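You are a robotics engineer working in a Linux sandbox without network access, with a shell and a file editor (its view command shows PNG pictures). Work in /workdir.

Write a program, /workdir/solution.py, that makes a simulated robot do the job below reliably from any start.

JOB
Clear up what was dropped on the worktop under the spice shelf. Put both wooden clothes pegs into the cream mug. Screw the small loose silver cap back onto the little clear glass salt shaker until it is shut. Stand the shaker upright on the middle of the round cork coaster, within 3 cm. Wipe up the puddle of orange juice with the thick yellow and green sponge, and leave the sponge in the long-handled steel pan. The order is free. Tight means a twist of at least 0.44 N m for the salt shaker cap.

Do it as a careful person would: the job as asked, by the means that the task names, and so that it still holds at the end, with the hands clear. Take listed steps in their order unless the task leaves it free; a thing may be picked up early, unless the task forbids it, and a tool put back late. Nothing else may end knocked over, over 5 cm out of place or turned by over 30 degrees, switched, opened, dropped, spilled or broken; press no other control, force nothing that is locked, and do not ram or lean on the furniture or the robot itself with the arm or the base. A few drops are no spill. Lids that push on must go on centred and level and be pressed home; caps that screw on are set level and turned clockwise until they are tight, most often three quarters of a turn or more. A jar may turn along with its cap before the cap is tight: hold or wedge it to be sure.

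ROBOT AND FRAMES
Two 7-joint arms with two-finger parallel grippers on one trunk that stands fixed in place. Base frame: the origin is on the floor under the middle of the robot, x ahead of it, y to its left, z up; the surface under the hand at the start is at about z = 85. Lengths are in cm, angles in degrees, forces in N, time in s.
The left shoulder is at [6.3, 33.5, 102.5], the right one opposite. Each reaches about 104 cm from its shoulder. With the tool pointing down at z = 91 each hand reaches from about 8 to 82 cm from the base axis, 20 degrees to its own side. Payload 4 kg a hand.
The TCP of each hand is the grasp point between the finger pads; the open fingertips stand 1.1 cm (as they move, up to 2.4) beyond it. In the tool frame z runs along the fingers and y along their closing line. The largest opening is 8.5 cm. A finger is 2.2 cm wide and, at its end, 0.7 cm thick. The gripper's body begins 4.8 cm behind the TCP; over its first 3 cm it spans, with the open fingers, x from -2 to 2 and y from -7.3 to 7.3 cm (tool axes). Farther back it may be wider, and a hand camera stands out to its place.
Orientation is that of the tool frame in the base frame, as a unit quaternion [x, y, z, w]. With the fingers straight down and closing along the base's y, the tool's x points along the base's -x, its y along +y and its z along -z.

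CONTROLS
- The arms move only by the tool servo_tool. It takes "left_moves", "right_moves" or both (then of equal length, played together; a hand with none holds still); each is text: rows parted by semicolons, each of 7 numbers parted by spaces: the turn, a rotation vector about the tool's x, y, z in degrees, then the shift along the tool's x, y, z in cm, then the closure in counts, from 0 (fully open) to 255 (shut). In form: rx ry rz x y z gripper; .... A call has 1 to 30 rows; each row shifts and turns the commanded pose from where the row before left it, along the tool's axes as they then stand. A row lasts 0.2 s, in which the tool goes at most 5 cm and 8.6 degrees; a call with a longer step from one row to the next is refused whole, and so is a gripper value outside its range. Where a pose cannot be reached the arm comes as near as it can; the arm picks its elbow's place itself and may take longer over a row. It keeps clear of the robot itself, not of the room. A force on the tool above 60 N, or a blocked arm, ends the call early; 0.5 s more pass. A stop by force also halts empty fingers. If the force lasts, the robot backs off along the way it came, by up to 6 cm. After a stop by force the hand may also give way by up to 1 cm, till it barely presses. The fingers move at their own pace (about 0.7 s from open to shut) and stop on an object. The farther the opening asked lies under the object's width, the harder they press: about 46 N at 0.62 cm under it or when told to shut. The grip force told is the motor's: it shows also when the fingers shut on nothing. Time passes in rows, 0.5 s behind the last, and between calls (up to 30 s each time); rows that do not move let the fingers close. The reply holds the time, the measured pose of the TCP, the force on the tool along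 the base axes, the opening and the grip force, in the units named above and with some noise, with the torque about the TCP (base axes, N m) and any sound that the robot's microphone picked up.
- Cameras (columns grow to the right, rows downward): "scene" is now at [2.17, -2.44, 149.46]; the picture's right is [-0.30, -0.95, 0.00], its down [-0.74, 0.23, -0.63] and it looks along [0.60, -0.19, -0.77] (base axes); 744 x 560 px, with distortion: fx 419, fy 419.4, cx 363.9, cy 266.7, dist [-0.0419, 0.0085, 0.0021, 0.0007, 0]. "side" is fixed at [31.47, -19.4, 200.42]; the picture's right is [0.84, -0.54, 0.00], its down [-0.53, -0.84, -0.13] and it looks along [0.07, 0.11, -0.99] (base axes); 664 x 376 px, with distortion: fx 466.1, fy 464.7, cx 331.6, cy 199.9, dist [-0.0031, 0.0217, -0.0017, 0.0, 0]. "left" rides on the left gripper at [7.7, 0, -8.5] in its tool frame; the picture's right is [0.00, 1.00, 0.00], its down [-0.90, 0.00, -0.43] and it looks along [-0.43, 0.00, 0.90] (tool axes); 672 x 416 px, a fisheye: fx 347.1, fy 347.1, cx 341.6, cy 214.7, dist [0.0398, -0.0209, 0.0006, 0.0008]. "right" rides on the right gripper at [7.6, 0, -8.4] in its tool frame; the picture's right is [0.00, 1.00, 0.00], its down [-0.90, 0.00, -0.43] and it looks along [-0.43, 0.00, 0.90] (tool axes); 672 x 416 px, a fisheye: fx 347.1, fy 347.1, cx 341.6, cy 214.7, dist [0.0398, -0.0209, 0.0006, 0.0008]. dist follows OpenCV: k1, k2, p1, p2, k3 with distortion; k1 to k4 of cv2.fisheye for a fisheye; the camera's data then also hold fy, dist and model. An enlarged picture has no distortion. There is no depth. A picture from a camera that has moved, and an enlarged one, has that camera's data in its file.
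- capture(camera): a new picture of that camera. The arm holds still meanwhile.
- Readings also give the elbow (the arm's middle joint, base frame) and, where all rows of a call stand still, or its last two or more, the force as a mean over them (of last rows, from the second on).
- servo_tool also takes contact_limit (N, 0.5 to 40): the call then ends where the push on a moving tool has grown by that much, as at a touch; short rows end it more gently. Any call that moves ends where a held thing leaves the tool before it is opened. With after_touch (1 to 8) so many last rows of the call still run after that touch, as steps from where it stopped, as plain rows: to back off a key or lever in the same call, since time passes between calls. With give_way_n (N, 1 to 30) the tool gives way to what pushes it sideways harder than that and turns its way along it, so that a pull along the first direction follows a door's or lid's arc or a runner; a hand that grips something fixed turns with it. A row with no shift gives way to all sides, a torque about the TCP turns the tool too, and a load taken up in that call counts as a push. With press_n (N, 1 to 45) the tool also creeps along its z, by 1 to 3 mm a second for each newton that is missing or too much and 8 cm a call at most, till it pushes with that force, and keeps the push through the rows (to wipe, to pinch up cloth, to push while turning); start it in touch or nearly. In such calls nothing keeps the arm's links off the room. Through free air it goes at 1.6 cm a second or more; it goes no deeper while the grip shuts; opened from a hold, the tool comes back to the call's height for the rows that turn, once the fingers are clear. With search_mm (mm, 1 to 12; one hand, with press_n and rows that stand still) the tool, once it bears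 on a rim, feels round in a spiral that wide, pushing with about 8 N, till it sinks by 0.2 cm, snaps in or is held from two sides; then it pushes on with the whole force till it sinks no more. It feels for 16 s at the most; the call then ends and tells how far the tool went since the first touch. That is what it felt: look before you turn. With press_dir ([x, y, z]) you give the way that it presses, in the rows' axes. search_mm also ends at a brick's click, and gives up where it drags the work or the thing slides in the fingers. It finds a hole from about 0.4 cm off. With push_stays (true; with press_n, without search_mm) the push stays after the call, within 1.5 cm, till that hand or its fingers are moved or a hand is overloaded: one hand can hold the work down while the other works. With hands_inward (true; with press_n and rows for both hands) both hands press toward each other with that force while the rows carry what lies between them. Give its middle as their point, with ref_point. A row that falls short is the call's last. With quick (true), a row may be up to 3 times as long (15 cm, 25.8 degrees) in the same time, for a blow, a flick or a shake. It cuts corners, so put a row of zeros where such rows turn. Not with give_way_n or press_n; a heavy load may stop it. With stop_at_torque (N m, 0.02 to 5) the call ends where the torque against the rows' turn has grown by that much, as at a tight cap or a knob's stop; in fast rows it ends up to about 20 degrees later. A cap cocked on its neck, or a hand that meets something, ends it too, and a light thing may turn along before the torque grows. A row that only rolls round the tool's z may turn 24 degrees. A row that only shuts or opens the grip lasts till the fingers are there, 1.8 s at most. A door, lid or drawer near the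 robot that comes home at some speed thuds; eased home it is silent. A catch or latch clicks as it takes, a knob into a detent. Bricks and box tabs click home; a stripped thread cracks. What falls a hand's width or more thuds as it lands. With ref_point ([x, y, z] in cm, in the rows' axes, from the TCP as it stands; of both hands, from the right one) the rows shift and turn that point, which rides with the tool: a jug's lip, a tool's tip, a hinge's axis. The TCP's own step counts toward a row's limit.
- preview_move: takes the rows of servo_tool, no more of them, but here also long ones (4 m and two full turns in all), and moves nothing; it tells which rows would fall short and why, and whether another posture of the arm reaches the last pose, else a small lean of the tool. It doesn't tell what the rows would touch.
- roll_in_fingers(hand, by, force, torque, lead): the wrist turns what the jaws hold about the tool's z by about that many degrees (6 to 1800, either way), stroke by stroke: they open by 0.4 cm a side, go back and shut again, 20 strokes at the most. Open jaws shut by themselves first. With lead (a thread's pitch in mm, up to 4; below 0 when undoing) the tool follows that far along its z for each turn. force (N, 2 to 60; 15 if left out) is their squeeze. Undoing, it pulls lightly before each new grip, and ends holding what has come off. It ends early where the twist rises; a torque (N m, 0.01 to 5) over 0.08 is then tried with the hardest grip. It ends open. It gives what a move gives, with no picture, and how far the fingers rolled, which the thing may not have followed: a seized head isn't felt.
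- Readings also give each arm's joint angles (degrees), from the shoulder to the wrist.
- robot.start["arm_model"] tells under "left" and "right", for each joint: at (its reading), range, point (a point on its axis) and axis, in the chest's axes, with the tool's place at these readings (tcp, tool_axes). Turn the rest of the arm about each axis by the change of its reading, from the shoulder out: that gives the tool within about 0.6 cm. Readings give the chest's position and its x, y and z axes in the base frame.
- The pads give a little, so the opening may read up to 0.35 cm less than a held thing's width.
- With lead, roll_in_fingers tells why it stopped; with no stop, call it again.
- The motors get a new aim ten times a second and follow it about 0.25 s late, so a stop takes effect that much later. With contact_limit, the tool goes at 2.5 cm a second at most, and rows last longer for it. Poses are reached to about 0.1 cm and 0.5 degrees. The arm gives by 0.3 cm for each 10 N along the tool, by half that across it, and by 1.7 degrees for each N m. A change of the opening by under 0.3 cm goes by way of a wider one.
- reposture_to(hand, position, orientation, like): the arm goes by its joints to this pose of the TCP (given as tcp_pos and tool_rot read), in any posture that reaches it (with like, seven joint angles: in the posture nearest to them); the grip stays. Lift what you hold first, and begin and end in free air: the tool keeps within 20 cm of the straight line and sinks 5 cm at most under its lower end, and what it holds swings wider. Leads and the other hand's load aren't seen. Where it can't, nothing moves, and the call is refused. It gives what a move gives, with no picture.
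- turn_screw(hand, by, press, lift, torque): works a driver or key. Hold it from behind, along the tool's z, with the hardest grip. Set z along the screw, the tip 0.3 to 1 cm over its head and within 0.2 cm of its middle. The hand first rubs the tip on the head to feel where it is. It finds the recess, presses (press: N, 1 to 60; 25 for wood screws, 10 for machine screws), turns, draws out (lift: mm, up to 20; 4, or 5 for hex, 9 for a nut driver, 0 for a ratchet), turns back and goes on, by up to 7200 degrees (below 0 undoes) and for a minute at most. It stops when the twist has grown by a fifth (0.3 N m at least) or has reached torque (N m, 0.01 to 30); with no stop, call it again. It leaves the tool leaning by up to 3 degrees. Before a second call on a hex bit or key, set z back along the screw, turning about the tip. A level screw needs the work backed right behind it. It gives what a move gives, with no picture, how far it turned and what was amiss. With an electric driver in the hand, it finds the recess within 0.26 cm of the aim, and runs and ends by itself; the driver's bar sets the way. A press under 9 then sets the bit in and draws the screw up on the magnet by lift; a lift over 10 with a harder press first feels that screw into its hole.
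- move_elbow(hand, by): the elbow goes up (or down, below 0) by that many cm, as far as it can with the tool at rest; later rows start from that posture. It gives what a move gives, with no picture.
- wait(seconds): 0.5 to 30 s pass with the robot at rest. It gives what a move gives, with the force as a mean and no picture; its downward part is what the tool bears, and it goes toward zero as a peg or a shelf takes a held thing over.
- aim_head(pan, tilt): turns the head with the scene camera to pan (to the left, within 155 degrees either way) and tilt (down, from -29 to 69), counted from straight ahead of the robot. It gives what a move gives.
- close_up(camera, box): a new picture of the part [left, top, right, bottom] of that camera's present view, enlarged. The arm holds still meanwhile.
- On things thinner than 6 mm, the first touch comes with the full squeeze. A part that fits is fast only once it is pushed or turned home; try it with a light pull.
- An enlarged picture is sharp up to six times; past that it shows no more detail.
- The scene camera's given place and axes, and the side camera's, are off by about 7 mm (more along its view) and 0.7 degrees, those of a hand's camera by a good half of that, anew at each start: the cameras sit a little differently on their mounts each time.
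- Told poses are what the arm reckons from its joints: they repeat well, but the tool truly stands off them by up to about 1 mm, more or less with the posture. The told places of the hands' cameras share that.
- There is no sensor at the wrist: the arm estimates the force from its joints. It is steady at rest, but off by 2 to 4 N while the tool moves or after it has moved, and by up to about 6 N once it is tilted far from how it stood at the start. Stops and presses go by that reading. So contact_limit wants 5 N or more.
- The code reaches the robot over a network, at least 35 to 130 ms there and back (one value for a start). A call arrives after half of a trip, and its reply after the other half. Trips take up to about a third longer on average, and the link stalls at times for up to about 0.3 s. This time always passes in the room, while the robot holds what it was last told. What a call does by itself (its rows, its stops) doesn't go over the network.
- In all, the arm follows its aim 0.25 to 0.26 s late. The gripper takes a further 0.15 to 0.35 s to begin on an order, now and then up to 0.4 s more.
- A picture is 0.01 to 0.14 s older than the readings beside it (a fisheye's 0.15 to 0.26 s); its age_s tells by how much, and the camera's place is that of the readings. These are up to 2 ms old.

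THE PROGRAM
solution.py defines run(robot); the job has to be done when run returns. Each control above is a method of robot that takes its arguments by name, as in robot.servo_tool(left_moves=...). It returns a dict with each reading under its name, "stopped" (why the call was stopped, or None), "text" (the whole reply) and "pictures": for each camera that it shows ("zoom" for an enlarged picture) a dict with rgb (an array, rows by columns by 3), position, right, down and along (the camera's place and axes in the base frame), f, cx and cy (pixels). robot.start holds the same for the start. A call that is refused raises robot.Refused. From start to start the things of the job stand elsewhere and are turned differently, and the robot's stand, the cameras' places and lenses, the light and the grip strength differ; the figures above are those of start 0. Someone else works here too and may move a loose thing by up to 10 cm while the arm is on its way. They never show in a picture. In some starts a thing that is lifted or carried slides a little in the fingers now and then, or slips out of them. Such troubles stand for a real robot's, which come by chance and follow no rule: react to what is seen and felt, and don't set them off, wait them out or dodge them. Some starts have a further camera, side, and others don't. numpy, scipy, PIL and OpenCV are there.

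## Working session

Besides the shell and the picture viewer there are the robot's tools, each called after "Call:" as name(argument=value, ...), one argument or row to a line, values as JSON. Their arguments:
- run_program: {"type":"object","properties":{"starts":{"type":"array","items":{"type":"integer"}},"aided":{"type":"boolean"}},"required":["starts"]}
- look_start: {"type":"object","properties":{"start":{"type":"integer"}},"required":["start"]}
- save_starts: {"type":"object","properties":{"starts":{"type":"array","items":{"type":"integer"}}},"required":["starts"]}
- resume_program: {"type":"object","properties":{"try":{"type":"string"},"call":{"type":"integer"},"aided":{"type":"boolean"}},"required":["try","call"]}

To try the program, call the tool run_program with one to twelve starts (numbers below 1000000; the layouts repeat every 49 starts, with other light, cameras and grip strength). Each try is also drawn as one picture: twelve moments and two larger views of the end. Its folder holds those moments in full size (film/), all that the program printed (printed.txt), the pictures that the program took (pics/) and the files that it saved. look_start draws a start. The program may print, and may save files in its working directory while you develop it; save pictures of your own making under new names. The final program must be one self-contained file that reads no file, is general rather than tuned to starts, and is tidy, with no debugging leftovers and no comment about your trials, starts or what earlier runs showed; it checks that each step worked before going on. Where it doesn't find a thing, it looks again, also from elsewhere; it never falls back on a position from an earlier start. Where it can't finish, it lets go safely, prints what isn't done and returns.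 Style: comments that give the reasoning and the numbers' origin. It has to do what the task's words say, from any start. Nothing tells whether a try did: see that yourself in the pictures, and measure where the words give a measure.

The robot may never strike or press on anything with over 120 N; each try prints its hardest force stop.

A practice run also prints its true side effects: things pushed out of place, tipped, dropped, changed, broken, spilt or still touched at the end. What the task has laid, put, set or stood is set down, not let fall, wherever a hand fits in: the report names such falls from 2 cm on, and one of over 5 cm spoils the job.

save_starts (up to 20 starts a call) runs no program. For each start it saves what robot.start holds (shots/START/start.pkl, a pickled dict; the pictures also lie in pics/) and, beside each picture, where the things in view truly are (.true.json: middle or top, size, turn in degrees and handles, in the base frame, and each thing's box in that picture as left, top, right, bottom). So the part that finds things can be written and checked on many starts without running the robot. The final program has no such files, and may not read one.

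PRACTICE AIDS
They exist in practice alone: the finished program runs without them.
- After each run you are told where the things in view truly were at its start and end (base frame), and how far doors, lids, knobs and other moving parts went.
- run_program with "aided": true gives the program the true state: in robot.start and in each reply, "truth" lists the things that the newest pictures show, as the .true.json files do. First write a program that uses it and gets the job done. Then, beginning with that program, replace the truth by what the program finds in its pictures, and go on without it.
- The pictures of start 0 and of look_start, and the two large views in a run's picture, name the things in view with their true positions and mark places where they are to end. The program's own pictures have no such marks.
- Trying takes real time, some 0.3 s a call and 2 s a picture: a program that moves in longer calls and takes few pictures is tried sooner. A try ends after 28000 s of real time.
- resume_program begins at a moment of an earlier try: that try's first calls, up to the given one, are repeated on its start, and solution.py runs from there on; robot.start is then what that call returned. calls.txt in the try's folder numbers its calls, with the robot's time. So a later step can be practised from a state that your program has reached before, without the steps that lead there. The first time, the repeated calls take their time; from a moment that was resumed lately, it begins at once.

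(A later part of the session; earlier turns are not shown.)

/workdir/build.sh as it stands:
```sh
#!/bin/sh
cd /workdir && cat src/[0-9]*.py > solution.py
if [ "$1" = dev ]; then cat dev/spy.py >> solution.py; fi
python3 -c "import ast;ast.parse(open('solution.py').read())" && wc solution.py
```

Call:
run_program(
  starts=[20,116,46,63,18],
)

```text
start 20: the program ran to its end; ended at 85 s after 52 calls; force stops 0; side effects: sponge was laid on the spill, not wiped over it; picture: runs/054_start20/film.png
truly, at the start (base frame, cm): clothes peg middle [60.9, 12.6, 85.5], turned 1.0 degrees; mug middle [48.7, 28.5, 89.7], turned -126.0 degrees; clothes peg middle [40.5, 1.1, 85.5], turned 40.0 degrees; salt shaker middle [51.2, 9.7, 88.9], turned 95.0 degrees; coaster top [30.7, -40.8, 85.6], turned 49.0 degrees; sponge middle [33.1, -10.2, 86.6]; milk pan middle [61.8, -30.3, 89.9], turned -101.0 degrees; salt shaker cap middle [34.4, 15.0, 85.7], turned -90.0 degrees; lid middle [72.9, -9.0, 105.1], turned -90.0 degrees; scouring pad middle [32.4, 28.0, 85.5], turned -2.0 degrees; clothes peg leg middle [40.7, 2.1, 85.5], turned to -0.0 degrees (shut 0.0, open 11.0); spice jar middle [68.7, -11.0, 137.2], turned -90.0 degrees; spice jar middle [69.7, -20.0, 137.2], turned -50.0 degrees; long life milk carton middle [72.9, -9.0, 95.1], turned -90.0 degrees; clothes peg leg middle [61.6, 13.2, 85.5], turned to -0.0 degrees (shut 0.0, open 11.0); lid middle [77.5, 20.0, 111.7], turned -90.0 degrees
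truly, at the end (base frame, cm): clothes peg middle [60.9, 12.6, 85.5], turned 1.0 degrees; mug middle [48.7, 28.5, 89.7], turned -126.0 degrees; clothes peg middle [40.5, 1.1, 85.5], turned 40.0 degrees; salt shaker middle [51.2, 9.7, 88.9], turned 95.0 degrees; coaster top [30.7, -40.8, 85.6], turned 49.0 degrees; sponge middle [33.1, -10.2, 86.6]; milk pan middle [61.8, -30.3, 89.9], turned -101.0 degrees; coaster middle [30.7, -40.8, 85.3], turned 49.0 degrees; scouring pad middle [32.4, 28.0, 85.5], turned -2.0 degrees; tap spout middle [70.0, 66.3, 112.2], turned to 0.0 degrees (shut 0.0, open 60.0); spice bottle middle [69.7, 38.0, 139.0], turned -110.0 degrees; spice jar middle [69.7, -20.0, 137.2], turned -50.0 degrees; salt shaker cap middle [34.4, 15.0, 85.7], turned -90.0 degrees; lid middle [72.9, -9.0, 105.1], turned -90.0 degrees; tea tin middle [71.7, -34.0, 139.6], turned -82.0 degrees; spice bottle middle [70.9, 30.5, 139.0], turned -101.0 degrees
truly, parts that move: clothes peg leg turns from 0 (shut) to 11 (open) degrees: -0 at the start, -0 to -0 on the way, -0 at the end; clothes peg leg turns from 0 (shut) to 11 (open) degrees: -0 at the start, -0 to -0 on the way, -0 at the end; clothes peg leg turns from 0 (shut) to 11 (open) degrees: -0 at the start, -0 to -0 on the way, -0 at the end; tap spout turns from 0 (shut) to 60 (open) degrees: 0 at the start, 0 to 0 on the way, 0 at the end; sink unit cupboard drawer slides from 0 (shut) to 475 (open) mm: 0 at the start, 0 to 0 on the way, 0 at the end
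left [ 37.   2. 114.] 0.67 [51.15  9.71]
right [ 51.  -6. 114.] 2.27 [51.35  9.78]
[53] misses {} {'carton': [72.5, -8.9], 'bottle': [77.6, 20.1], 'pad': [32.5, 28.0], 'coaster': [30.8, -40.7], 'sponge': [33.2, -10.2], 'mug': [49.9, 29.9], 'pan': [63.6, -22.9], 'cap': [34.4, 15.1], 'peg 1': [60.9, 12.9], 'peg 2': [40.5, 1.4], 'shaker': [51.4, 9.8]}

start 116: the program ran to its end; ended at 91 s after 52 calls; force stops 0; side effects: sponge was laid on the spill, not wiped over it; picture: runs/054_start116/film.png
truly, at the start (base frame, cm): clothes peg middle [48.7, -4.0, 85.5], turned 55.0 degrees; mug middle [62.0, 16.6, 89.7], turned 67.0 degrees; clothes peg middle [32.5, -13.3, 85.5], turned -80.0 degrees; salt shaker middle [31.4, -3.9, 88.9], turned -29.0 degrees; coaster top [29.3, -53.9, 85.6], turned 63.0 degrees; sponge middle [29.0, -31.7, 86.6]; milk pan middle [65.0, -45.8, 89.9], turned -162.0 degrees; salt shaker cap middle [39.0, 1.3, 85.7], turned -90.0 degrees; scouring pad middle [37.0, 14.3, 85.5], turned -2.0 degrees; clothes peg leg middle [48.6, -3.1, 85.5], turned to -0.0 degrees (shut 0.0, open 11.0); clothes peg leg middle [33.2, -13.9, 85.5], turned to -0.0 degrees (shut 0.0, open 11.0); lid middle [77.5, 10.0, 111.7], turned -90.0 degrees; spice bottle middle [69.7, 13.0, 139.0], turned -92.0 degrees; spice jar middle [68.7, -21.0, 137.2], turned -90.0 degrees; spice bottle middle [69.7, -2.0, 139.0], turned -74.0 degrees; spice bottle middle [70.9, 5.5, 139.0], turned -83.0 degrees
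truly, at the end (base frame, cm): clothes peg middle [48.7, -4.0, 85.5], turned 55.0 degrees; mug middle [62.0, 16.6, 89.7], turned 67.0 degrees; clothes peg middle [32.5, -13.3, 85.5], turned -80.0 degrees; salt shaker middle [31.4, -3.9, 88.9], turned -29.0 degrees; coaster top [29.3, -53.9, 85.6], turned 63.0 degrees; sponge middle [29.0, -31.7, 86.6]; milk pan middle [65.0, -45.8, 89.9], turned -162.0 degrees; tap spout middle [70.0, 56.3, 112.2], turned to 0.0 degrees (shut 0.0, open 60.0); coaster middle [29.3, -53.9, 85.3], turned 63.0 degrees; clothes peg leg middle [33.2, -13.9, 85.5], turned to -0.0 degrees (shut 0.0, open 11.0); spice jar middle [69.7, -30.0, 137.2], turned -50.0 degrees; spice jar middle [68.7, -21.0, 137.2], turned -90.0 degrees; lid middle [77.5, -22.7, 105.1], turned -90.0 degrees; scouring pad middle [37.0, 14.3, 85.5], turned -2.0 degrees; spice bottle middle [69.7, 28.0, 139.0], turned -110.0 degrees; jar lid middle [69.7, -30.0, 141.4], turned -50.0 degrees
truly, parts that move: clothes peg leg turns from 0 (shut) to 11 (open) degrees: -0 at the start, -0 to -0 on the way, -0 at the end; clothes peg leg turns from 0 (shut) to 11 (open) degrees: -0 at the start, -0 to -0 on the way, -0 at the end; tap spout turns from 0 (shut) to 60 (open) degrees: 0 at the start, 0 to 0 on the way, 0 at the end; clothes peg leg turns from 0 (shut) to 11 (open) degrees: -0 at the start, -0 to -0 on the way, -0 at the end; tap lever turns from 0 (shut) to 40 (open) degrees: 0 at the start, 0 to 0 on the way, 0 at the end; sink unit cupboard drawer slides from 0 (shut) to 475 (open) mm: 0 at the start, 0 to 0 on the way, 0 at the end
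right [ 31. -20. 115.] 1.21 [31.54 -4.19]
left [ 31.  12. 114.] 0.85 [31.34 -3.93]
[53] misses {} {'carton': [77.2, -22.8], 'bottle': [77.7, 9.9], 'pad': [37.1, 14.2], 'coaster': [29.3, -54.1], 'sponge': [29.1, -31.8], 'mug': [61.4, 14.8], 'pan': [72.4, -44.0], 'cap': [39.0, 1.2], 'peg 1': [32.7, -13.5], 'peg 2': [48.5, -3.9], 'shaker': [31.5, -4.2]}

start 46: the program ran to its end; ended at 76 s after 47 calls; force stops 0; side effects: sponge was laid on the spill, not wiped over it; picture: runs/054_start46/film.png
truly, at the start (base frame, cm): clothes peg middle [53.1, 30.5, 85.5], turned -74.0 degrees; mug middle [63.7, 22.5, 89.7], turned 48.0 degrees; clothes peg middle [52.9, -10.4, 85.5], turned -95.0 degrees; salt shaker middle [56.2, 1.2, 88.9], turned 133.0 degrees; coaster top [39.2, -27.6, 85.6], turned 177.0 degrees; sponge middle [36.4, 2.5, 86.6]; milk pan middle [62.8, -33.5, 89.9], turned 97.0 degrees; salt shaker cap middle [40.0, 10.0, 85.7], turned -90.0 degrees; coaster middle [39.2, -27.6, 85.3], turned 177.0 degrees; scouring pad middle [38.0, 23.0, 85.5], turned -2.0 degrees; clothes peg leg middle [53.4, -11.2, 85.5], turned to -0.0 degrees (shut 0.0, open 11.0); clothes peg leg middle [53.9, 30.0, 85.5], turned to -0.0 degrees (shut 0.0, open 11.0); lid middle [82.5, 15.0, 111.7], turned -90.0 degrees; lid middle [78.5, -14.0, 105.1], turned -90.0 degrees; spice bottle middle [74.7, 18.0, 139.0], turned -92.0 degrees; spice jar middle [73.7, -16.0, 137.2], turned -90.0 degrees
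truly, at the end (base frame, cm): clothes peg middle [53.1, 30.5, 85.5], turned -74.0 degrees; mug middle [63.7, 22.5, 89.7], turned 48.0 degrees; clothes peg middle [52.9, -10.4, 85.5], turned -95.0 degrees; salt shaker middle [56.2, 1.2, 88.9], turned 133.0 degrees; coaster top [39.2, -27.6, 85.6], turned 177.0 degrees; sponge middle [36.4, 2.5, 86.6]; milk pan middle [62.8, -33.5, 89.9], turned 97.0 degrees; coaster middle [39.2, -27.6, 85.3], turned 177.0 degrees; clothes peg leg middle [53.9, 30.0, 85.5], turned to -0.0 degrees (shut 0.0, open 11.0); scouring pad middle [38.0, 23.0, 85.5], turned -2.0 degrees; tap spout middle [75.0, 61.3, 112.2], turned to 0.0 degrees (shut 0.0, open 60.0); clothes peg leg middle [53.4, -11.2, 85.5], turned to -0.0 degrees (shut 0.0, open 11.0); salt shaker cap middle [40.0, 10.0, 85.7], turned -90.0 degrees; spice bottle middle [74.7, 33.0, 139.0], turned -110.0 degrees; spice jar middle [74.7, -25.0, 137.2], turned -50.0 degrees; lid middle [78.5, -14.0, 105.1], turned -90.0 degrees
truly, parts that move: clothes peg leg turns from 0 (shut) to 11 (open) degrees: -0 at the start, -0 to -0 on the way, -0 at the end; clothes peg leg turns from 0 (shut) to 11 (open) degrees: -0 at the start, -0 to -0 on the way, -0 at the end; tap spout turns from 0 (shut) to 60 (open) degrees: 0 at the start, 0 to 0 on the way, 0 at the end; sink unit cupboard drawer slides from 0 (shut) to 475 (open) mm: 0 at the start, 0 to 0 on the way, 0 at the end; clothes peg leg turns from 0 (shut) to 11 (open) degrees: -0 at the start, -0 to -0 on the way, -0 at the end
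left [ 40.   0. 115.] 1.56 [56.16  1.18]
[48] misses {} {'carton': [78.2, -14.0], 'bottle': [82.6, 15.0], 'pad': [38.1, 22.9], 'coaster': [39.3, -27.6], 'sponge': [36.4, 2.4], 'mug': [62.6, 21.1], 'pan': [63.4, -41.1], 'cap': [40.0, 10.0], 'peg 1': [53.1, -10.6], 'peg 2': [53.3, 30.5], 'shaker': [56.2, 1.2]}

start 63: the program ran to its end; ended at 91 s after 80 calls; force stops 0; side effects: sponge was laid on the spill, not wiped over it; picture: runs/054_start63/film.png
truly, at the start (base frame, cm): clothes peg middle [46.1, -4.2, 85.5], turned -43.0 degrees; mug middle [58.1, 19.4, 89.7], turned -61.0 degrees; clothes peg middle [38.0, -3.8, 85.5], turned -98.0 degrees; salt shaker middle [28.6, -0.5, 88.9], turned -7.0 degrees; coaster top [38.5, -46.6, 85.6], turned 23.0 degrees; sponge middle [31.8, -16.7, 86.6]; milk pan middle [56.6, -29.5, 89.9], turned 96.0 degrees; salt shaker cap middle [34.2, 5.0, 85.7], turned -90.0 degrees; scouring pad middle [32.2, 18.0, 85.5], turned -2.0 degrees; clothes peg leg middle [38.5, -4.6, 85.5], turned to -0.0 degrees (shut 0.0, open 11.0); clothes peg leg middle [47.0, -4.2, 85.5], turned to -0.0 degrees (shut 0.0, open 11.0); coaster middle [38.5, -46.6, 85.3], turned 23.0 degrees; lid middle [72.7, -19.0, 105.1], turned -90.0 degrees; spice jar middle [68.7, -21.0, 137.2], turned -90.0 degrees; spice jar middle [69.7, -30.0, 137.2], turned -50.0 degrees; long life milk carton middle [72.7, -19.0, 95.1], turned -90.0 degrees
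truly, at the end (base frame, cm): clothes peg middle [46.1, -4.2, 85.5], turned -43.0 degrees; mug middle [58.1, 19.4, 89.7], turned -61.0 degrees; clothes peg middle [38.0, -3.8, 85.5], turned -98.0 degrees; salt shaker middle [28.6, -0.5, 88.9], turned -7.0 degrees; coaster top [38.5, -46.6, 85.6], turned 23.0 degrees; sponge middle [31.8, -16.7, 86.6]; milk pan middle [56.6, -29.5, 89.9], turned 96.0 degrees; coaster middle [38.5, -46.6, 85.3], turned 23.0 degrees; tap spout middle [70.0, 56.3, 112.2], turned to 0.0 degrees (shut 0.0, open 60.0); lid middle [72.7, -19.0, 105.1], turned -90.0 degrees; scouring pad middle [32.2, 18.0, 85.5], turned -2.0 degrees; long life milk carton middle [72.7, -19.0, 95.1], turned -90.0 degrees; spice bottle middle [69.7, 28.0, 139.0], turned -110.0 degrees; tap lever middle [77.8, 50.3, 92.2], turned to 0.0 degrees (shut 0.0, open 40.0); clothes peg leg middle [38.5, -4.6, 85.5], turned to -0.0 degrees (shut 0.0, open 11.0); sink unit cupboard drawer middle [47.4, -24.2, 72.8], slid to 0.0 (shut 0.0, open 47.5)
truly, parts that move: clothes peg leg turns from 0 (shut) to 11 (open) degrees: -0 at the start, -0 to -0 on the way, -0 at the end; clothes peg leg turns from 0 (shut) to 11 (open) degrees: -0 at the start, -0 to -0 on the way, -0 at the end; tap spout turns from 0 (shut) to 60 (open) degrees: 0 at the start, 0 to 0 on the way, 0 at the end; tap lever turns from 0 (shut) to 40 (open) degrees: 0 at the start, 0 to 0 on the way, 0 at the end; clothes peg leg turns from 0 (shut) to 11 (open) degrees: -0 at the start, -0 to -0 on the way, -0 at the end; sink unit cupboard drawer slides from 0 (shut) to 475 (open) mm: 0 at the start, 0 to 0 on the way, 0 at the end
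right [ 29. -17. 115.] 2.07 [28.75 -0.64]
[81] misses {} {'carton': [72.4, -19.0], 'bottle': [77.7, 9.9], 'pad': [32.3, 18.0], 'coaster': [38.5, -46.6], 'sponge': [31.9, -16.8], 'mug': [57.3, 21.0], 'pan': [57.2, -37.1], 'cap': [34.2, 5.0], 'peg 1': [38.2, -4.0], 'peg 2': [46.3, -4.0], 'shaker': [28.8, -0.6]}

start 18: the program ran to its end; ended at 86 s after 47 calls; force stops 0; side effects: sponge was laid on the spill, not wiped over it; picture: runs/054_start18/film.png
truly, at the start (base frame, cm): clothes peg middle [48.7, -4.0, 85.5], turned 55.0 degrees; mug middle [62.0, 16.6, 89.7], turned 67.0 degrees; clothes peg middle [32.5, -13.3, 85.5], turned -80.0 degrees; salt shaker middle [31.4, -3.9, 88.9], turned -29.0 degrees; coaster top [29.3, -53.9, 85.6], turned 63.0 degrees; sponge middle [29.0, -31.7, 86.6]; milk pan middle [65.0, -45.8, 89.9], turned -162.0 degrees; salt shaker cap middle [39.0, 1.3, 85.7], turned -90.0 degrees; clothes peg leg middle [48.6, -3.1, 85.5], turned to -0.0 degrees (shut 0.0, open 11.0); scouring pad middle [37.0, 14.3, 85.5], turned -2.0 degrees; spice bottle middle [69.7, -2.0, 139.0], turned -74.0 degrees; clothes peg leg middle [33.2, -13.9, 85.5], turned to -0.0 degrees (shut 0.0, open 11.0); spice bottle middle [70.9, 5.5, 139.0], turned -83.0 degrees; spice bottle middle [69.7, 13.0, 139.0], turned -92.0 degrees; spice bottle middle [70.9, -9.5, 139.0], turned -65.0 degrees; sunflower oil bottle middle [77.5, 10.0, 98.6], turned -90.0 degrees
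truly, at the end (base frame, cm): clothes peg middle [48.7, -4.0, 85.5], turned 55.0 degrees; mug middle [62.0, 16.6, 89.7], turned 67.0 degrees; clothes peg middle [32.5, -13.3, 85.5], turned -80.0 degrees; salt shaker middle [31.4, -3.9, 88.9], turned -29.0 degrees; coaster top [29.3, -53.9, 85.6], turned 63.0 degrees; sponge middle [29.0, -31.7, 86.6]; milk pan middle [65.0, -45.8, 89.9], turned -162.0 degrees; tap spout middle [70.0, 56.3, 112.2], turned to 0.0 degrees (shut 0.0, open 60.0); coaster middle [29.3, -53.9, 85.3], turned 63.0 degrees; clothes peg leg middle [33.2, -13.9, 85.5], turned to -0.0 degrees (shut 0.0, open 11.0); lid middle [77.5, -22.7, 105.1], turned -90.0 degrees; scouring pad middle [37.0, 14.3, 85.5], turned -2.0 degrees; spice jar middle [68.7, -21.0, 137.2], turned -90.0 degrees; spice bottle middle [69.7, 28.0, 139.0], turned -110.0 degrees; tap lever middle [77.8, 50.3, 92.2], turned to 0.0 degrees (shut 0.0, open 40.0); sink unit cupboard drawer middle [47.4, -24.2, 72.8], slid to 0.0 (shut 0.0, open 47.5)
truly, parts that move: clothes peg leg turns from 0 (shut) to 11 (open) degrees: -0 at the start, -0 to -0 on the way, -0 at the end; clothes peg leg turns from 0 (shut) to 11 (open) degrees: -0 at the start, -0 to -0 on the way, -0 at the end; tap spout turns from 0 (shut) to 60 (open) degrees: 0 at the start, 0 to 0 on the way, 0 at the end; clothes peg leg turns from 0 (shut) to 11 (open) degrees: -0 at the start, -0 to -0 on the way, -0 at the end; tap lever turns from 0 (shut) to 40 (open) degrees: 0 at the start, 0 to 0 on the way, 0 at the end; sink unit cupboard drawer slides from 0 (shut) to 475 (open) mm: 0 at the start, 0 to 0 on the way, 0 at the end
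right [ 32. -19. 114.] 1.65 [31.45 -3.8 ]
[48] misses {} {'carton': [77.2, -22.5], 'bottle': [77.6, 10.2], 'pad': [37.0, 14.3], 'coaster': [29.5, -53.8], 'sponge': [29.1, -31.8], 'mug': [61.3, 15.1], 'pan': [72.4, -43.7], 'cap': [38.9, 1.4], 'peg 1': [32.7, -13.3], 'peg 2': [48.5, -3.8], 'shaker': [31.4, -3.8]}
```

```bash
cd /workdir; cat src/00_head.py src/80_hands.py
```

```text
"""Clears up the worktop under the spice shelf: both pegs into the mug, the juice
wiped up and the sponge left in the pan, the cap screwed onto the salt shaker, and
the shaker stood on the coaster.

The hands first look the worktop over.  The marble's veins tell how the cameras sit
on their mounts, and the things are found by their outlines and colours.  Each move
is played through in a model of the arm before it is made, each thing is looked at
again just before the hand closes or opens, and a last survey checks the result.

Lengths are in cm, angles in degrees, forces in N, all in the robot's base frame.
"""



# ---------------------------------------------------------------------------
# Picking up and setting down
# ---------------------------------------------------------------------------

class NoWay(Trouble):
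    """No safe move was found; another step may make room."""


@dataclass
class Hold:
    """A thing as it stands, and the pose in which a hand takes it."""
    solid: Solid
    pose: np.ndarray
    width: float

    def __post_init__(self):
        # Closing fingers turn a long thing into line with them.
        self.solid = replace(self.solid, yaw=self.solid.yaw + wrap(self.pose[5] - self.solid.yaw, 180))
        if lying(self.solid):  # it is noted as it should stand, with the hand turned along
            xy, bottom = self.solid.xy, self.solid.bottom
            turn = rotation((90 + LYING_DIP) * np.r_[heading(self.solid.yaw - 90), 0])
            position = np.r_[xy, bottom + 4.0] + turn @ (self.pose[:3] - np.r_[xy, bottom + LYING_HEIGHT])
            self.solid, self.pose = SHUT.at(xy, bottom), pose_of(position, turn @ axes_of(self.pose))

    @property
    def load(self):
        spheres = self.solid.filling()
        return np.c_[(spheres[:, :3] - self.pose[:3]) @ axes_of(self.pose), spheres[:, 3]]

    def level(self, xy, bottom, turns):
        """The poses that hold the thing as it stood, but at a new place and turned."""
        turn = rotation(np.outer(turns, UP))[:, :2, :2]
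        return np.c_[xy + turn @ (self.pose[:2] - self.solid.xy), np.full(len(turn), self.pose[2] + bottom - self.solid.bottom),
                     turn @ self.pose[3:5], self.pose[5] + turns]


@dataclass
class Grip:
    """A way of taking a thing; the numbers are openings in cm."""
    poses: callable  # gives the (pose, hover, cost) rows to choose from
    approach: tuple  # on the way in: the usual one, then one for tight places
    asked: float
    held: tuple      # the readings between which the thing is in the hand
    release: float


TURNS = np.arange(0.0, 360, 15)
GUARD = 9        # N; a push that ends a careful move.  The reading's own error is up to 6.
LIFT = 2.5       # loads are carried no higher than they need be: this clears the mats with some sag
CAP_GRIP = 2.55  # the TCP's height over the cap's lower edge, with the fingertips just short of that edge


def options(rows):
    """Columns of arrays from rows of values."""
    return [np.array(column, float) for column in zip(*rows)]


def peg_grips(peg):
    """A peg taken by its end, with the fingers leaning along it, can be lowered
    upright into the mug, where the hand doesn't fit.  The nose gives a firmer hold
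    than the thin, springy tails."""
    for end, lean, inward, camera, steep in itertools.product((0, 180), (45, 30, 15, 0), (0, 1.3, 2.6), (0, 180), (0, 1)):
        towards = peg.yaw + end
        # The pad's lowest corner comes just over the worktop, so far from the end that the pad covers it.
        corner = [1.1 if camera else -1.1, 0, tip_reach(1.3)]
        spot = np.r_[peg.xy - (3.7 - 0.02 * lean - inward) * heading(towards), peg.bottom + 0.15]
        pose = placed(make_pose(peg.xy, 0, towards + camera, lean, towards), corner, spot)
        hover = shifted(backed(pose, 2.0 if steep else 6.0), z=6.0 if steep else 1.5)
        yield pose, hover, (45 - lean) / 45 + inward / 2 + 0.5 * steep + camera / 180 + 3 * (end == 0)


def skew_grips(peg):
    """By its middle and askew, for a peg that lies where the hand can't get into line with it."""
    for end, skew, lean, camera in itertools.product((0, 180), range(-60, 61, 15), (0, 15, 30, 45, 60), (0, 180)):
        towards = peg.yaw + end + skew
        corner = [1.1 if camera else -1.1, 0, tip_reach(1.3)]
        spot = np.r_[peg.xy - (1.1 - lean / 60) * heading(towards), peg.bottom + 0.15]
        pose = placed(make_pose(peg.xy, 0, towards + camera, lean, towards), corner, spot)
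        yield pose, shifted(backed(pose, 3.0), z=2.5), (skew / 30) ** 2 + lean / 60 + camera / 180


def sponge_grips(sponge):
    """Across its width, with the pads' lowest corner 1.3 cm over its underside,
    so that they stay off the worktop in wiping."""
    for end, lean, camera in itertools.product((0, 180), (0, 15, 28, 37, 45), (0, 180)):
        towards = sponge.yaw + end
        corner = [1.1 if camera else -1.1, 0, tip_reach(3.9)]
        spot = np.r_[sponge.xy - (1.1 - lean / 45) * heading(towards), sponge.bottom + 1.3 - lean / 150]
        pose = placed(make_pose(sponge.xy, 0, towards + camera, lean, towards), corner, spot)
        yield pose, shifted(backed(pose, 4.0), z=3.0 + (sponge.bottom > TABLE) * 3), lean / 45 + camera / 180 * (lean > 0)


def cap_grips(cap):
    """From straight above, since the wrist is to turn the cap about its own axis."""
    for yaw in TURNS:
        pose = make_pose(cap.xy, cap.bottom + CAP_GRIP, yaw)
        yield pose, shifted(pose, z=6.5), 0.0


def shaker_grips(shaker):
    """By the body, with the middle of the pads just under its centre of mass, 3.6 cm from the foot.
    If it lies, the fingers lean towards the foot by about half of the quarter turn that rights it."""
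    if lying(shaker):
        towards, spot = shaker.yaw + 180, np.r_[shaker.xy - 0.4 * heading(shaker.yaw), shaker.bottom + LYING_HEIGHT + 0.4]
        for lean, camera in itertools.product((12, 20, 30, 45, 60), (0, 180)):
            pose = placed(make_pose(shaker.xy, 0, towards + camera, lean, towards), [0, 0, 0.8], spot)
            yield pose, shifted(backed(pose, 4.0), z=3.5), abs(lean - 45) / 15
        return
    for yaw, lean in itertools.product(TURNS, (0, 20, 40, 60)):
        pose = placed(make_pose(shaker.xy, 0, yaw, lean), [0, 0, 0.8], np.r_[shaker.xy, shaker.bottom + 3.6])
        yield pose, shifted(backed(pose, 7.0), z=2.0), abs(lean - 30) / 15


# A peg reads 1.3, or 0.85 where its tails are pinched.  The sponge is only squashed to 3.9,
# at which it pushes back with 6 N.  The shaker, 3.9 wide, gets about 20 N: it tapers upwards,
# so the full squeeze would drive it out of the fingers.  The pads give by up to 0.35.
GRIPS = {"peg": Grip(peg_grips, (3.2, 2.3), 0.0, (0.5, 1.7), 2.5),
         "cap": Grip(cap_grips, (5.4, 4.7), 0.0, (3.2, 3.9), 5.0),
         "shaker": Grip(shaker_grips, (6.6, 5.4), 3.4, (3.3, 4.5), 5.6),
         "sponge": Grip(sponge_grips, (8.2, 7.2), 3.9, (3.5, 4.5), 7.2)}
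SKEW_GRIP = replace(GRIPS["peg"], poses=skew_grips, approach=(7.5, 5.6))


class Hands:
    """Takes and sets down things, with a look before and a check after."""

    def __init__(self, motion, eyes):
        self.motion, self.eyes = motion, eyes
        self.holds = {}

    def approach(self, plan, replan, target):
        """Goes to a plan's first pose, looks, and plans anew, until the hand waits
        at the right place: the target may be moved while the arm is on its way."""
        hand = plan.hand
        for _ in range(5):
            self.carry(hand, plan.route)
            if self.eyes.check(hand, target) and hand in self.holds:
                raise Trouble(f"the {target} has been moved, and a full hand hides too much to follow it")
            plan = replan(plan)
            if plan is None:
                raise Trouble(f"the {hand} hand finds no way to the {target} any more")
            if steps_between(self.motion.pose(hand), plan.poses[0], 1.5, 15) < 1:
                self.carry(hand, plan.poses[0])
                return plan
        raise Trouble(f"the {hand} hand does not settle at the {target}")

    def holding(self, hand):
        hold = self.holds[hand]
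        low, high = GRIPS[kind_of(hold.solid.name)].held
        return low < self.motion.opening(hand) < high and self.motion.reading[hand + "_gripper_force"] > 1.5

    def carry(self, hand, waypoints, speed=3.0, **limits):
        """A move that must get to its end, with the load still in the hand."""
        stopped = self.motion.follow(hand, waypoints, speed, **limits)
        self.keep_hold(hand)
        if stopped:
            raise Trouble(f"the {hand} hand was stopped: {stopped}")

    def keep_hold(self, hand):
        """The shaker tapers, so the opening also tells when it has slid by 1.5 cm or more."""
        if hand not in self.holds:
            return
        hold = self.holds[hand]
        if not self.holding(hand):
            self.note_loss(hand)
            raise Trouble(f"the {self.forget(hand).solid.name} is not in the {hand} hand")
        if hold.solid.name == "shaker" and self.motion.opening(hand) < hold.width - 0.2:
            self.lower(hand)
            raise Trouble(f"the shaker has slid in the {hand} hand, and needs a new grip")

    def note_loss(self, hand):
        """The next survey looks for the load first under the hand."""
        solid = self.holds[hand].solid
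        self.eyes.missing[solid.name] = solid.at(self.motion.pose(hand)[:2], TABLE)

    def forget(self, hand):
        self.motion.load[hand] = NO_LOAD
        return self.holds.pop(hand)

    def feel_to(self, hand, pose, slack, limit=GUARD):
        """Goes slowly to a pose; a touch may end the move so much before it."""
        stopped = self.motion.follow(hand, pose, 0.5, contact_limit=limit)
        self.keep_hold(hand)
        if np.linalg.norm(self.motion.pose(hand)[:3] - pose[:3]) > slack:
            raise Trouble(f"the {hand} hand met something on its way in: {stopped}")

    def bear_down(self, hand, pose):
        """Sinks until the hand touches, at most 0.6 cm below a pose.  Returns the reading
        that means a push of 7 N, for it is off by a few newtons, as shows in the air."""
        push = float(np.clip(7 + self.motion.reading[hand + "_contact_force"][2], 3, 13))
        self.motion.follow(hand, shifted(pose, z=-0.6), 0.5, contact_limit=6)
        return push

    def rub(self, hand, waypoints, push, speed):
        """Goes along the worktop with a steady push."""
        waypoints = np.array(waypoints)
        waypoints[:, 2] = self.motion.pose(hand)[2]
        self.carry(hand, waypoints, speed, press_n=push)

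    # -- picking up --------------------------------------------------------

    def plan_pick(self, name, grip, onward, hands, earlier=None):
        """The plan for the grip that is best together with what is to follow.
        onward(plan, hold) gives the cost of the rest, which is infinite if it can't be done."""
        solid = self.eyes.thing(name)
        poses, hovers, base_costs = options(grip.poses(solid))
        touching, best = (name,) + FLAT, (np.inf, None)
        for opening in grip.approach:
            legs = [Leg(hovers, opening), Leg(poses, opening, touching=touching),
                    *(Leg(shifted(poses, z=z), grip.held[1], None, touching, (name,)) for z in (0, LIFT))]
            for hand in hands:
                costs = base_costs.copy()
                for _ in range(16):
                    plan = self.motion.plan(hand, legs, costs, earlier=earlier)
                    if plan is None or plan.cost + 2 > best[0]:
                        break
                    total = plan.cost + onward(plan, Hold(solid, plan.poses[1], grip.held[1]))
                    if total < best[0]:
                        best = total, plan
                    costs[np.abs(poses - poses[plan.option]).max(1) < 0.01] = np.inf
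                    if earlier and best[1]:
                        break
            if best[1]:
                break
        return best[1]

    def pick(self, name, onward, hands=HANDS, grip=None):
        """Returns the hand that has taken the thing."""
        grip = grip or GRIPS[kind_of(name)]
        plan = self.plan_pick(name, grip, onward, hands)
        if plan is None:
            raise NoWay(f"no hand has a way to take the {name}")
        hand = plan.hand
        self.motion.set_fingers(hand, plan.opening)
        plan = self.approach(plan, partial(self.plan_pick, name, grip, onward, [hand]), name)
        if abs(self.motion.opening(hand) - plan.opening) > 0.3:
            self.motion.set_fingers(hand, plan.opening)
        self.feel_to(hand, plan.poses[1], 0.5)
        width = self.motion.set_fingers(hand, grip.asked)
        self.holds[hand] = Hold(self.eyes.things[name], self.motion.pose(hand), width)
        self.keep_hold(hand)
        del self.eyes.things[name]
        self.motion.load[hand] = self.holds[hand].load
        self.carry(hand, plan.poses[-1], 1.0)
        return hand

    # -- setting down ------------------------------------------------------

    def plan_drop(self, hand, hold, ways, touching, after=None, earlier=None):
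        """A plan over (pose, hover, retreat, cost) options of where to let go."""
        poses, hovers, retreats, costs = ways
        taken, release = (hold.solid.name,), GRIPS[kind_of(hold.solid.name)].release
        legs = [Leg(hovers, hold.width, hold.load, ("worktop",), taken), Leg(poses, hold.width, hold.load, touching, taken),
                Leg(poses, release, None, touching, taken), Leg(retreats, release, None, touching, taken)]
        return self.motion.plan(hand, legs, costs, after, earlier)

    def onward(self, ways, touching):
        """For pick(): the cost of setting the thing down afterwards."""
        def cost(plan, hold):
            rest = self.plan_drop(plan.hand, hold, ways(hold), touching, after=plan)
            return rest.cost if rest else np.inf
        return cost

    def drop(self, hand, ways, touching, target, slack):
        """Sets the load down by the best of ways(hold), in or on a target that is
        looked at on the way and again before the fingers open."""
        hold = self.holds[hand]

        def replan(earlier=None):
            return self.plan_drop(hand, hold, ways(hold), touching, earlier=earlier)

        plan = replan()
        if plan is None:
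            raise NoWay(f"there is no way to set the {hold.solid.name} down")
        plan = self.approach(plan, replan, target)
        self.feel_to(hand, plan.poses[1], slack)
        if target and self.eyes.has_left(target, hand):
            self.carry(hand, plan.poses[0], 2.0)
            raise Trouble(f"the {target} has been moved")
        self.let_go(hand)
        self.carry(hand, plan.poses[-1], 2.0)
        return plan

    def let_go(self, hand):
        self.motion.set_fingers(hand, GRIPS[kind_of(self.forget(hand).solid.name)].release)

    def lower(self, hand):
        """Sets the load down on whatever is under it."""
        self.motion.follow(hand, shifted(self.motion.pose(hand), z=-25.0), 0.5, contact_limit=6)
        self.note_loss(hand)
        self.let_go(hand)

    @staticmethod
    def standing(xy, bottom, hold):
        """Ways to stand a thing at a place, as it stood before and turned as little as may be."""
        poses = hold.level(xy, bottom, TURNS)
        return poses, shifted(poses, z=LIFT), shifted(backed(poses, 6.0), z=2.0), np.abs(wrap(TURNS)) / 180

    def stand(self, hand, xy, bottom):
        """A thing that has slid in the fingers touches down early, but stands all the same."""
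        hold = self.holds[hand]
        plan = self.drop(hand, partial(self.standing, xy, bottom), FLAT, None, LIFT)
        solid, yaw = hold.solid, hold.solid.yaw + plan.poses[1][5] - hold.pose[5]
        self.eyes.things[solid.name] = replace(solid, yaw=yaw).at(xy, bottom)

    def move(self, name, xy, grip=None):
        """Takes a thing to another place on the worktop."""
        hand = self.pick(name, self.onward(partial(self.standing, xy, TABLE), FLAT), grip=grip)
        self.stand(hand, xy, TABLE)
        self.eyes.trust[name] = 0.2
        self.eyes.park(hand)

    def put_back(self, hand):
        """Sets the load down where it was, or on the nearest free place that the hand gets to."""
        solid = self.holds[hand].solid
        places = [(solid.xy, solid.bottom)] + [(xy, TABLE) for xy in self.eyes.free_places(solid)]
        for xy, bottom in places:
            try:
                return self.stand(hand, xy, bottom)
            except NoWay:
                continue
        self.lower(hand)

    def back_off(self, hand):
        """An empty hand lets go of what it steadies and draws back from among the things."""
        if self.motion.reading[hand + "_gripper_force"] > 1.5:
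            self.motion.set_fingers(hand, self.motion.opening(hand) + 2.4)
        pose = self.motion.pose(hand)
        if pose[2] < TABLE + 11:
            self.motion.follow(hand, shifted(backed(pose, 5.0), z=1.0), 0.5, contact_limit=GUARD)
```

```bash
cd /workdir; cat src/60_things.py; sed -n 40,56p src/40_room.py
```

```text
# ---------------------------------------------------------------------------
# The things and how they are recognised
#
# Sizes and colours were measured in calibrated pictures of the things.
# ---------------------------------------------------------------------------

def shape(name, height, half=(0.0, 0.0), radius=0.0, wall=0.0):
    return Solid(name, np.zeros(2), TABLE + height, half, radius, wall=wall, bottom=TABLE)


# In the order in which they are looked for: the plainest first.
SHAPES = {solid.name: solid for solid in (
    shape("carton", 20.6, (3.05, 4.5)), shape("bottle", 27.3, (2.6, 2.6), 1.4),
    shape("pad", 0.9, (7.5, 5.0)), shape("coaster", 0.6, radius=5.0),
    shape("sponge", 3.2, (4.1, 2.6), 0.4), shape("mug", 9.5, radius=3.95, wall=0.45),
    shape("pan", 7.2, radius=7.3, wall=0.7), shape("cap", 1.3, radius=1.8),
    shape("peg", 1.0, (3.6, 0.68)), shape("shaker", 7.8, radius=2.1))}
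# Rims: (height over the worktop, radius, width) of the band of edges they show.
RIMS = {"mug": (9.45, 3.7, 0.18), "pan": (7.0, 6.95, 0.15), "cap": (1.3, 1.58, 0.07)}
# Tall things are found by bands of their print, (height, colour), one of which may be out of sight.
TALL = {"carton": ((0.7, "green"), (9.0, "white"), (19.4, "green")), "bottle": ((6.0, "yellow"),)}
# Handles: (distance from the axis, height) of two points on their top, and half their width.
HANDLES = {"mug": ((4.7, 7.6), (6.4, 7.4), 0.55), "pan": ((12.0, 8.1), (20.5, 9.3), 1.1)}


def kind_of(name):
    return name.split()[0]


def with_handle(solid):
    """The solids that make up a thing; a handle points along the thing's yaw."""
    if solid.name not in HANDLES:
        return [solid]
    inner, outer, radius, top = (4.7, 7.0, 0.8, 8.4) if solid.name == "mug" else (8.0, 20.5, 1.4, 9.9)
    return [solid, Solid("handle", solid.xy + heading(solid.yaw) * (inner + outer) / 2, TABLE + top,
                         ((outer - inner) / 2, 0), radius, solid.yaw)]


def colour(kind, tone):
    """How well a tone fits a material, from 0 to 1.  All of the marble's colours,
    from slate to beige, lie on the line red = yellow / 2; wood and metal lie
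    on the red side of it, by a tint of 0.09 and 0.05."""
    red, yellow, light = np.moveaxis(tone, -1, 0)
    tint = red - yellow / 2
    if kind in ("sponge", "green"):
        return ramp(red, -0.15, -0.3)
    if kind == "white":
        return ramp(light, 0.2, 0.7) * ramp(red, -0.15, -0.07)
    if kind == "yellow":
        return ramp(yellow, 0.5, 0.8) * ramp(red, 0.3, 0.22) * ramp(red, -0.1, 0.0)
    if kind == "pad":
        return ramp(tint, 0.1, 0.2) * ramp(yellow, 0.35, 0.25)
    if kind == "coaster":
        return ramp(red, 0.14, 0.22) * ramp(red, 0.44, 0.37) * ramp(yellow, 0.1, 0.2)
    if kind == "juice":
        return ramp(red, 0.3, 0.38) * ramp(yellow, 0.3, 0.4)
    if kind == "peg":
        return ramp(tint, 0.015, 0.085) * ramp(yellow, 0.0, 0.12)
    if kind == "mug":
        return ramp(yellow, 0.0, 0.08) * ramp(red, 0.24, 0.18) * ramp(red, -0.05, 0.02)
    if kind == "mug handle":
        return ramp(light, 0.0, 1.2) * ramp(tint, -0.06, -0.02)
    if kind == "pan handle":
        return ramp(light, -0.1, -0.4) * ramp(tint, 0.02, 0.06)
    return ramp(tint, 0.01, 0.04) * ramp(yellow, 0.09, 0.02)  # bare metal


def outline_score(solid, field, step, yaw, band, from_front=False):
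    """How much more of a colour lies within a solid's outline than in a band round
    it.  A tall thing hides what is behind it, so only the band in front counts."""
    points = kernel_points(np.hypot(*solid.half) + solid.radius + band + step, step)
    outside = replace(solid, yaw=yaw).beside(points)
    inside = ramp(outside, step / 2, -step / 2)
    around = (1 - inside) * ramp(outside, band + step / 2, band - step / 2)
    if from_front:
        inside, around = inside * (points[..., 0] < -1), around * (points[..., 0] < -1)
    return average(field, inside) - average(field, around)


def ring_score(edges, step, radius, width):
    """How well the edges run along a circle: about 0.7 for a true rim.  This is a geometric
    mean over six sectors, so that a line or an arc won't do; three of them may be hidden."""
    points = kernel_points(radius + 2 * width + step, step)
    angle = np.arctan2(points[..., 1], points[..., 0])
    ring = np.exp(-0.5 * ((np.linalg.norm(points, axis=-1) - radius) / max(width, step / 2)) ** 2)
    logs = []
    for sector in range(6):
        arc = ring * (np.floor(3 * angle / np.pi) % 6 == sector)
        kernels = arc * np.cos(2 * angle), arc * np.sin(2 * angle)
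        fit = sum(average(edges[..., k], kernel) * np.abs(kernel).sum() for k, kernel in enumerate(kernels))
        logs.append(np.log(np.maximum(fit / arc.sum(), 0) + 0.1))
    seen = np.isfinite(logs).sum(0)
    return np.where(seen >= 3, np.exp(np.nansum(logs, 0) / np.maximum(seen, 1)) - 0.1, np.nan)


def foot_score(mug, view):
    """How well a view shows the near half of the mug's foot, pale above the darker
    worktop, within 1.3 cm of its place: 0.7 or more, against 0.6 for anything else."""
    grid = Grid.around(mug.xy, 6, 0.15)
    light, seen = view.sample(grid.at_height(TABLE + 0.4), view.tone[..., 2])
    slope = np.dstack(np.gradient(blur(light, 1), grid.step))
    slope /= np.where(seen, np.hypot(np.linalg.norm(slope, axis=-1), 0.5), np.nan)[..., None]
    points = kernel_points(4.3, grid.step)
    radius = np.linalg.norm(points, axis=-1) + 1e-6
    arc = np.exp(-0.5 * ((radius - 3.8) / 0.15) ** 2) * (points @ (view.position[:2] - mug.xy) > 0)
    score = -2 / np.pi * sum(average(slope[..., k], arc * points[..., k] / radius) for k in (0, 1))
    return np.nan_to_num(score)[np.linalg.norm(grid.xy - mug.xy, axis=-1) < 1.3].max()


def disc_mean(field, step, radius):
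    return average(field, np.linalg.norm(kernel_points(radius + step, step), axis=-1) <= radius)


def search(name, views, grid, known=(), yaws=None, allowed=True, height=0.0):
    """The best place for a thing among the allowed cells of a grid, as (score, solid).
    Scores run up to about 1, and are -1 where nothing is seen.  Known things are
    no candidates.  The thing may be raised by a height."""
    kind = kind_of(name)
    solid, best = replace(SHAPES[kind], name=name), (-1.0, None)
    taken = np.zeros(grid.xy.shape[:2], bool)
    for other in known:
        taken |= other.beside(grid.xy) < (solid.radius - 0.5 if kind in RIMS else 0.3)
    if kind in RIMS:
        level, radius, width = RIMS[kind]
        tone = consensus(views, grid, TABLE + level + height)
        score = ring_score(edge_field(views, grid, TABLE + level + height), grid.step, radius, width)
        inside = np.maximum(colour(kind, tone), colour("sponge", tone) * (kind == "pan"))
        score *= 0.6 + 0.8 * np.nan_to_num(disc_mean(inside, grid.step, radius), nan=0.5)
        if kind == "cap":  # it mirrors the ceiling, which makes it brighter than all but the palest veins
            score *= 0.6 + 0.4 * ramp(outline_score(replace(solid, radius=radius), tone[..., 2], grid.step, 0, 0.6), 0, 0.6)
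        scores = [(0.0, score * ~taken)]
    elif kind in TALL:
        bands = [outline_score(solid, colour(band, consensus(views, grid, TABLE + level)), grid.step, 0, 1.2, True)
                 for level, band in TALL[kind]]
        scores = [(0.0, np.nansum(bands, 0) / np.maximum(np.isfinite(bands).sum(0), min(len(bands), 2)))]
    else:
        field = colour(kind, consensus(views, grid, solid.top - 0.2 + height))
        field[taken] = 0
        if not solid.half[0]:
            yaws = [0]
        scores = ((yaw, outline_score(solid, field, grid.step, yaw, 0.6 if kind == "peg" else 1.2))
                  for yaw in (range(0, 180, 10) if yaws is None else yaws))
    for yaw, score in scores:
        cell, value = peak(np.where(allowed & np.isfinite(score), score, -1.0))
        if value > best[0]:
            best = value, replace(solid, yaw=float(yaw)).at(grid.place(cell), TABLE + height)
    return best


def search_near(solid, views, reach, known=()):
    """Searches within a reach of where a thing is taken to be: finely and at about
    the same yaw if the reach is short, else coarsely first."""
    size, fine = np.hypot(*solid.half) + solid.radius, reach < 2
    grid = Grid.around(solid.xy, size + reach + 1.3, (0.06 if size < 4 else 0.1) if fine else 0.15)
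    allowed = np.linalg.norm(grid.xy - solid.xy, axis=-1) <= reach
    yaws = solid.yaw + np.arange(-12, 13, 2) if fine else None
    score, found = search(solid.name, views, grid, known, yaws, allowed, solid.bottom - TABLE)
    if found and not fine:
        return search_near(found, views, 0.8, known)
    if found and kind_of(found.name) == "peg":
        found.yaw = nose_bearing(found, views)
    return score, found


def nose_bearing(peg, views):
    """A peg's middle line is wood towards its nose, but a dark gap between its tails."""
    ends = peg.xy + np.outer([1, -1], np.linspace(1.8, 3.4, 9))[..., None] * heading(peg.yaw)
    lead = 0.0
    for view in views:
        tone, seen = view.sample(np.dstack([ends, np.full((2, 9), peg.top)]), view.tone)
        lead += seen.all() * (tone[0, :, 2] - tone[1, :, 2]).mean()
    return peg.yaw if lead >= 0 else wrap(peg.yaw + 180)


def handle_bearing(solid, views):
    """(score, bearing) of the strip that stands out most in the handle's colour."""
    near, far, half = HANDLES[solid.name]
    angles, (reach, height) = np.arange(0, 360, 3), np.linspace(near, far, 8).T
    across = half * np.array([-2.4, -1.7, -0.5, 0, 0.5, 1.7, 2.4])
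    points = np.empty((len(angles), len(across), len(reach), 3))
    points[..., :2] = solid.xy + (heading(angles).T[:, None, None] * reach[:, None]
                                  + heading(angles + 90).T[:, None, None] * across[:, None, None])
    points[..., 2] = TABLE + height
    votes = []
    for view in views:
        tone, seen = view.sample(points.reshape(len(angles), -1, 3), view.tone)
        strips = np.where(seen, colour(solid.name + " handle", tone), np.nan).reshape(points.shape[:3]).mean(2)
        votes.append(strips[:, 2:5].mean(1) - np.maximum(strips[:, :2].mean(1), strips[:, 5:].mean(1)))
    score = np.nansum(votes, 0) / np.maximum(np.isfinite(votes).sum(0), 1)
    return score.max(), float(angles[np.argmax(score)])


def in_sight(view, solid, others):
    """The share of a thing's outline that neither the robot nor other things hide."""
    ring = heading(np.arange(0, 360, 30)).T
    outline = (ring * solid.radius + np.clip(2 * ring, -1, 1) * solid.half) @ [heading(solid.yaw), heading(solid.yaw + 90)]
    level = TABLE + np.mean([band[0] for band in TALL[solid.name]]) if solid.name in TALL else solid.top
    points = np.c_[solid.xy + outline, np.full(len(ring), level)]
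    seen = view.sample(points[None])[1][0]
    sight = view.position - points
    rays = points + np.arange(0.5, 40, 1.0)[:, None, None] * sight / np.linalg.norm(sight, axis=1, keepdims=True)
    for other in others:
        seen &= (replace(other, wall=0.0).distance(rays) > 0).all(0)
    return seen.mean()


def wet_cells(views, grid, known):
    """Where juice lies.  Single cells of its colour are grain."""
    wet = colour("juice", consensus(views, grid, TABLE)) > 0.5
    for solid in known:
        wet &= solid.beside(grid.xy) > 0.5
    return ndimage.binary_opening(wet, np.ones((2, 2)))

    def solids(self):
        """The fixtures, measured in pictures from the two walls: a shelf 25 cm
        deep, 46.5 cm over the worktop, with jars on it and brackets under it,
        and the tap, 110 to 121 cm from the side wall.  The robot's trunk is
        kept clear too, since rows would fall short near it."""
        return [block("wall", (-150, 200), (self.side - 50, self.side), (0, 300)),
                block("back wall", (self.back, self.back + 50), (-200, 200), (0, 300)),
                block("worktop", (self.front, self.back + 50), (-200, 200), (0, TABLE)),
                block("shelf", (self.back - 25, self.back), (-200, 200), (TABLE + 46.5, 200)),
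                block("brackets", (self.back - 9, self.back), (-200, 200), (TABLE + 35, 200)),
                block("tap", (self.back - 27, self.back), (self.side + 108, self.side + 123), (0, TABLE + 31)),
                Solid("trunk", np.zeros(2), 165, radius=10)]

    def grid(self, step):
        """The worktop from the side wall to the sink, which begins 88 cm from it."""
        return Grid((self.front - 1, self.back), (self.side, self.side + 90), step)
```

```bash
cd /workdir; ./build.sh; cp solution.py solution_055.py; python3 -m pyflakes solution.py 2>/dev/null; grep -n "open(\|pickle\|truth\|_LIMIT" solution.py; python3 -c "print([(s,s%49) for s in (167,161,147,150,153,156,159,169,173,129,133,141)])"
```

```text
  2355  15057 123308 solution.py
[(167, 20), (161, 14), (147, 0), (150, 3), (153, 6), (156, 9), (159, 12), (169, 22), (173, 26), (129, 31), (133, 35), (141, 43)]
```

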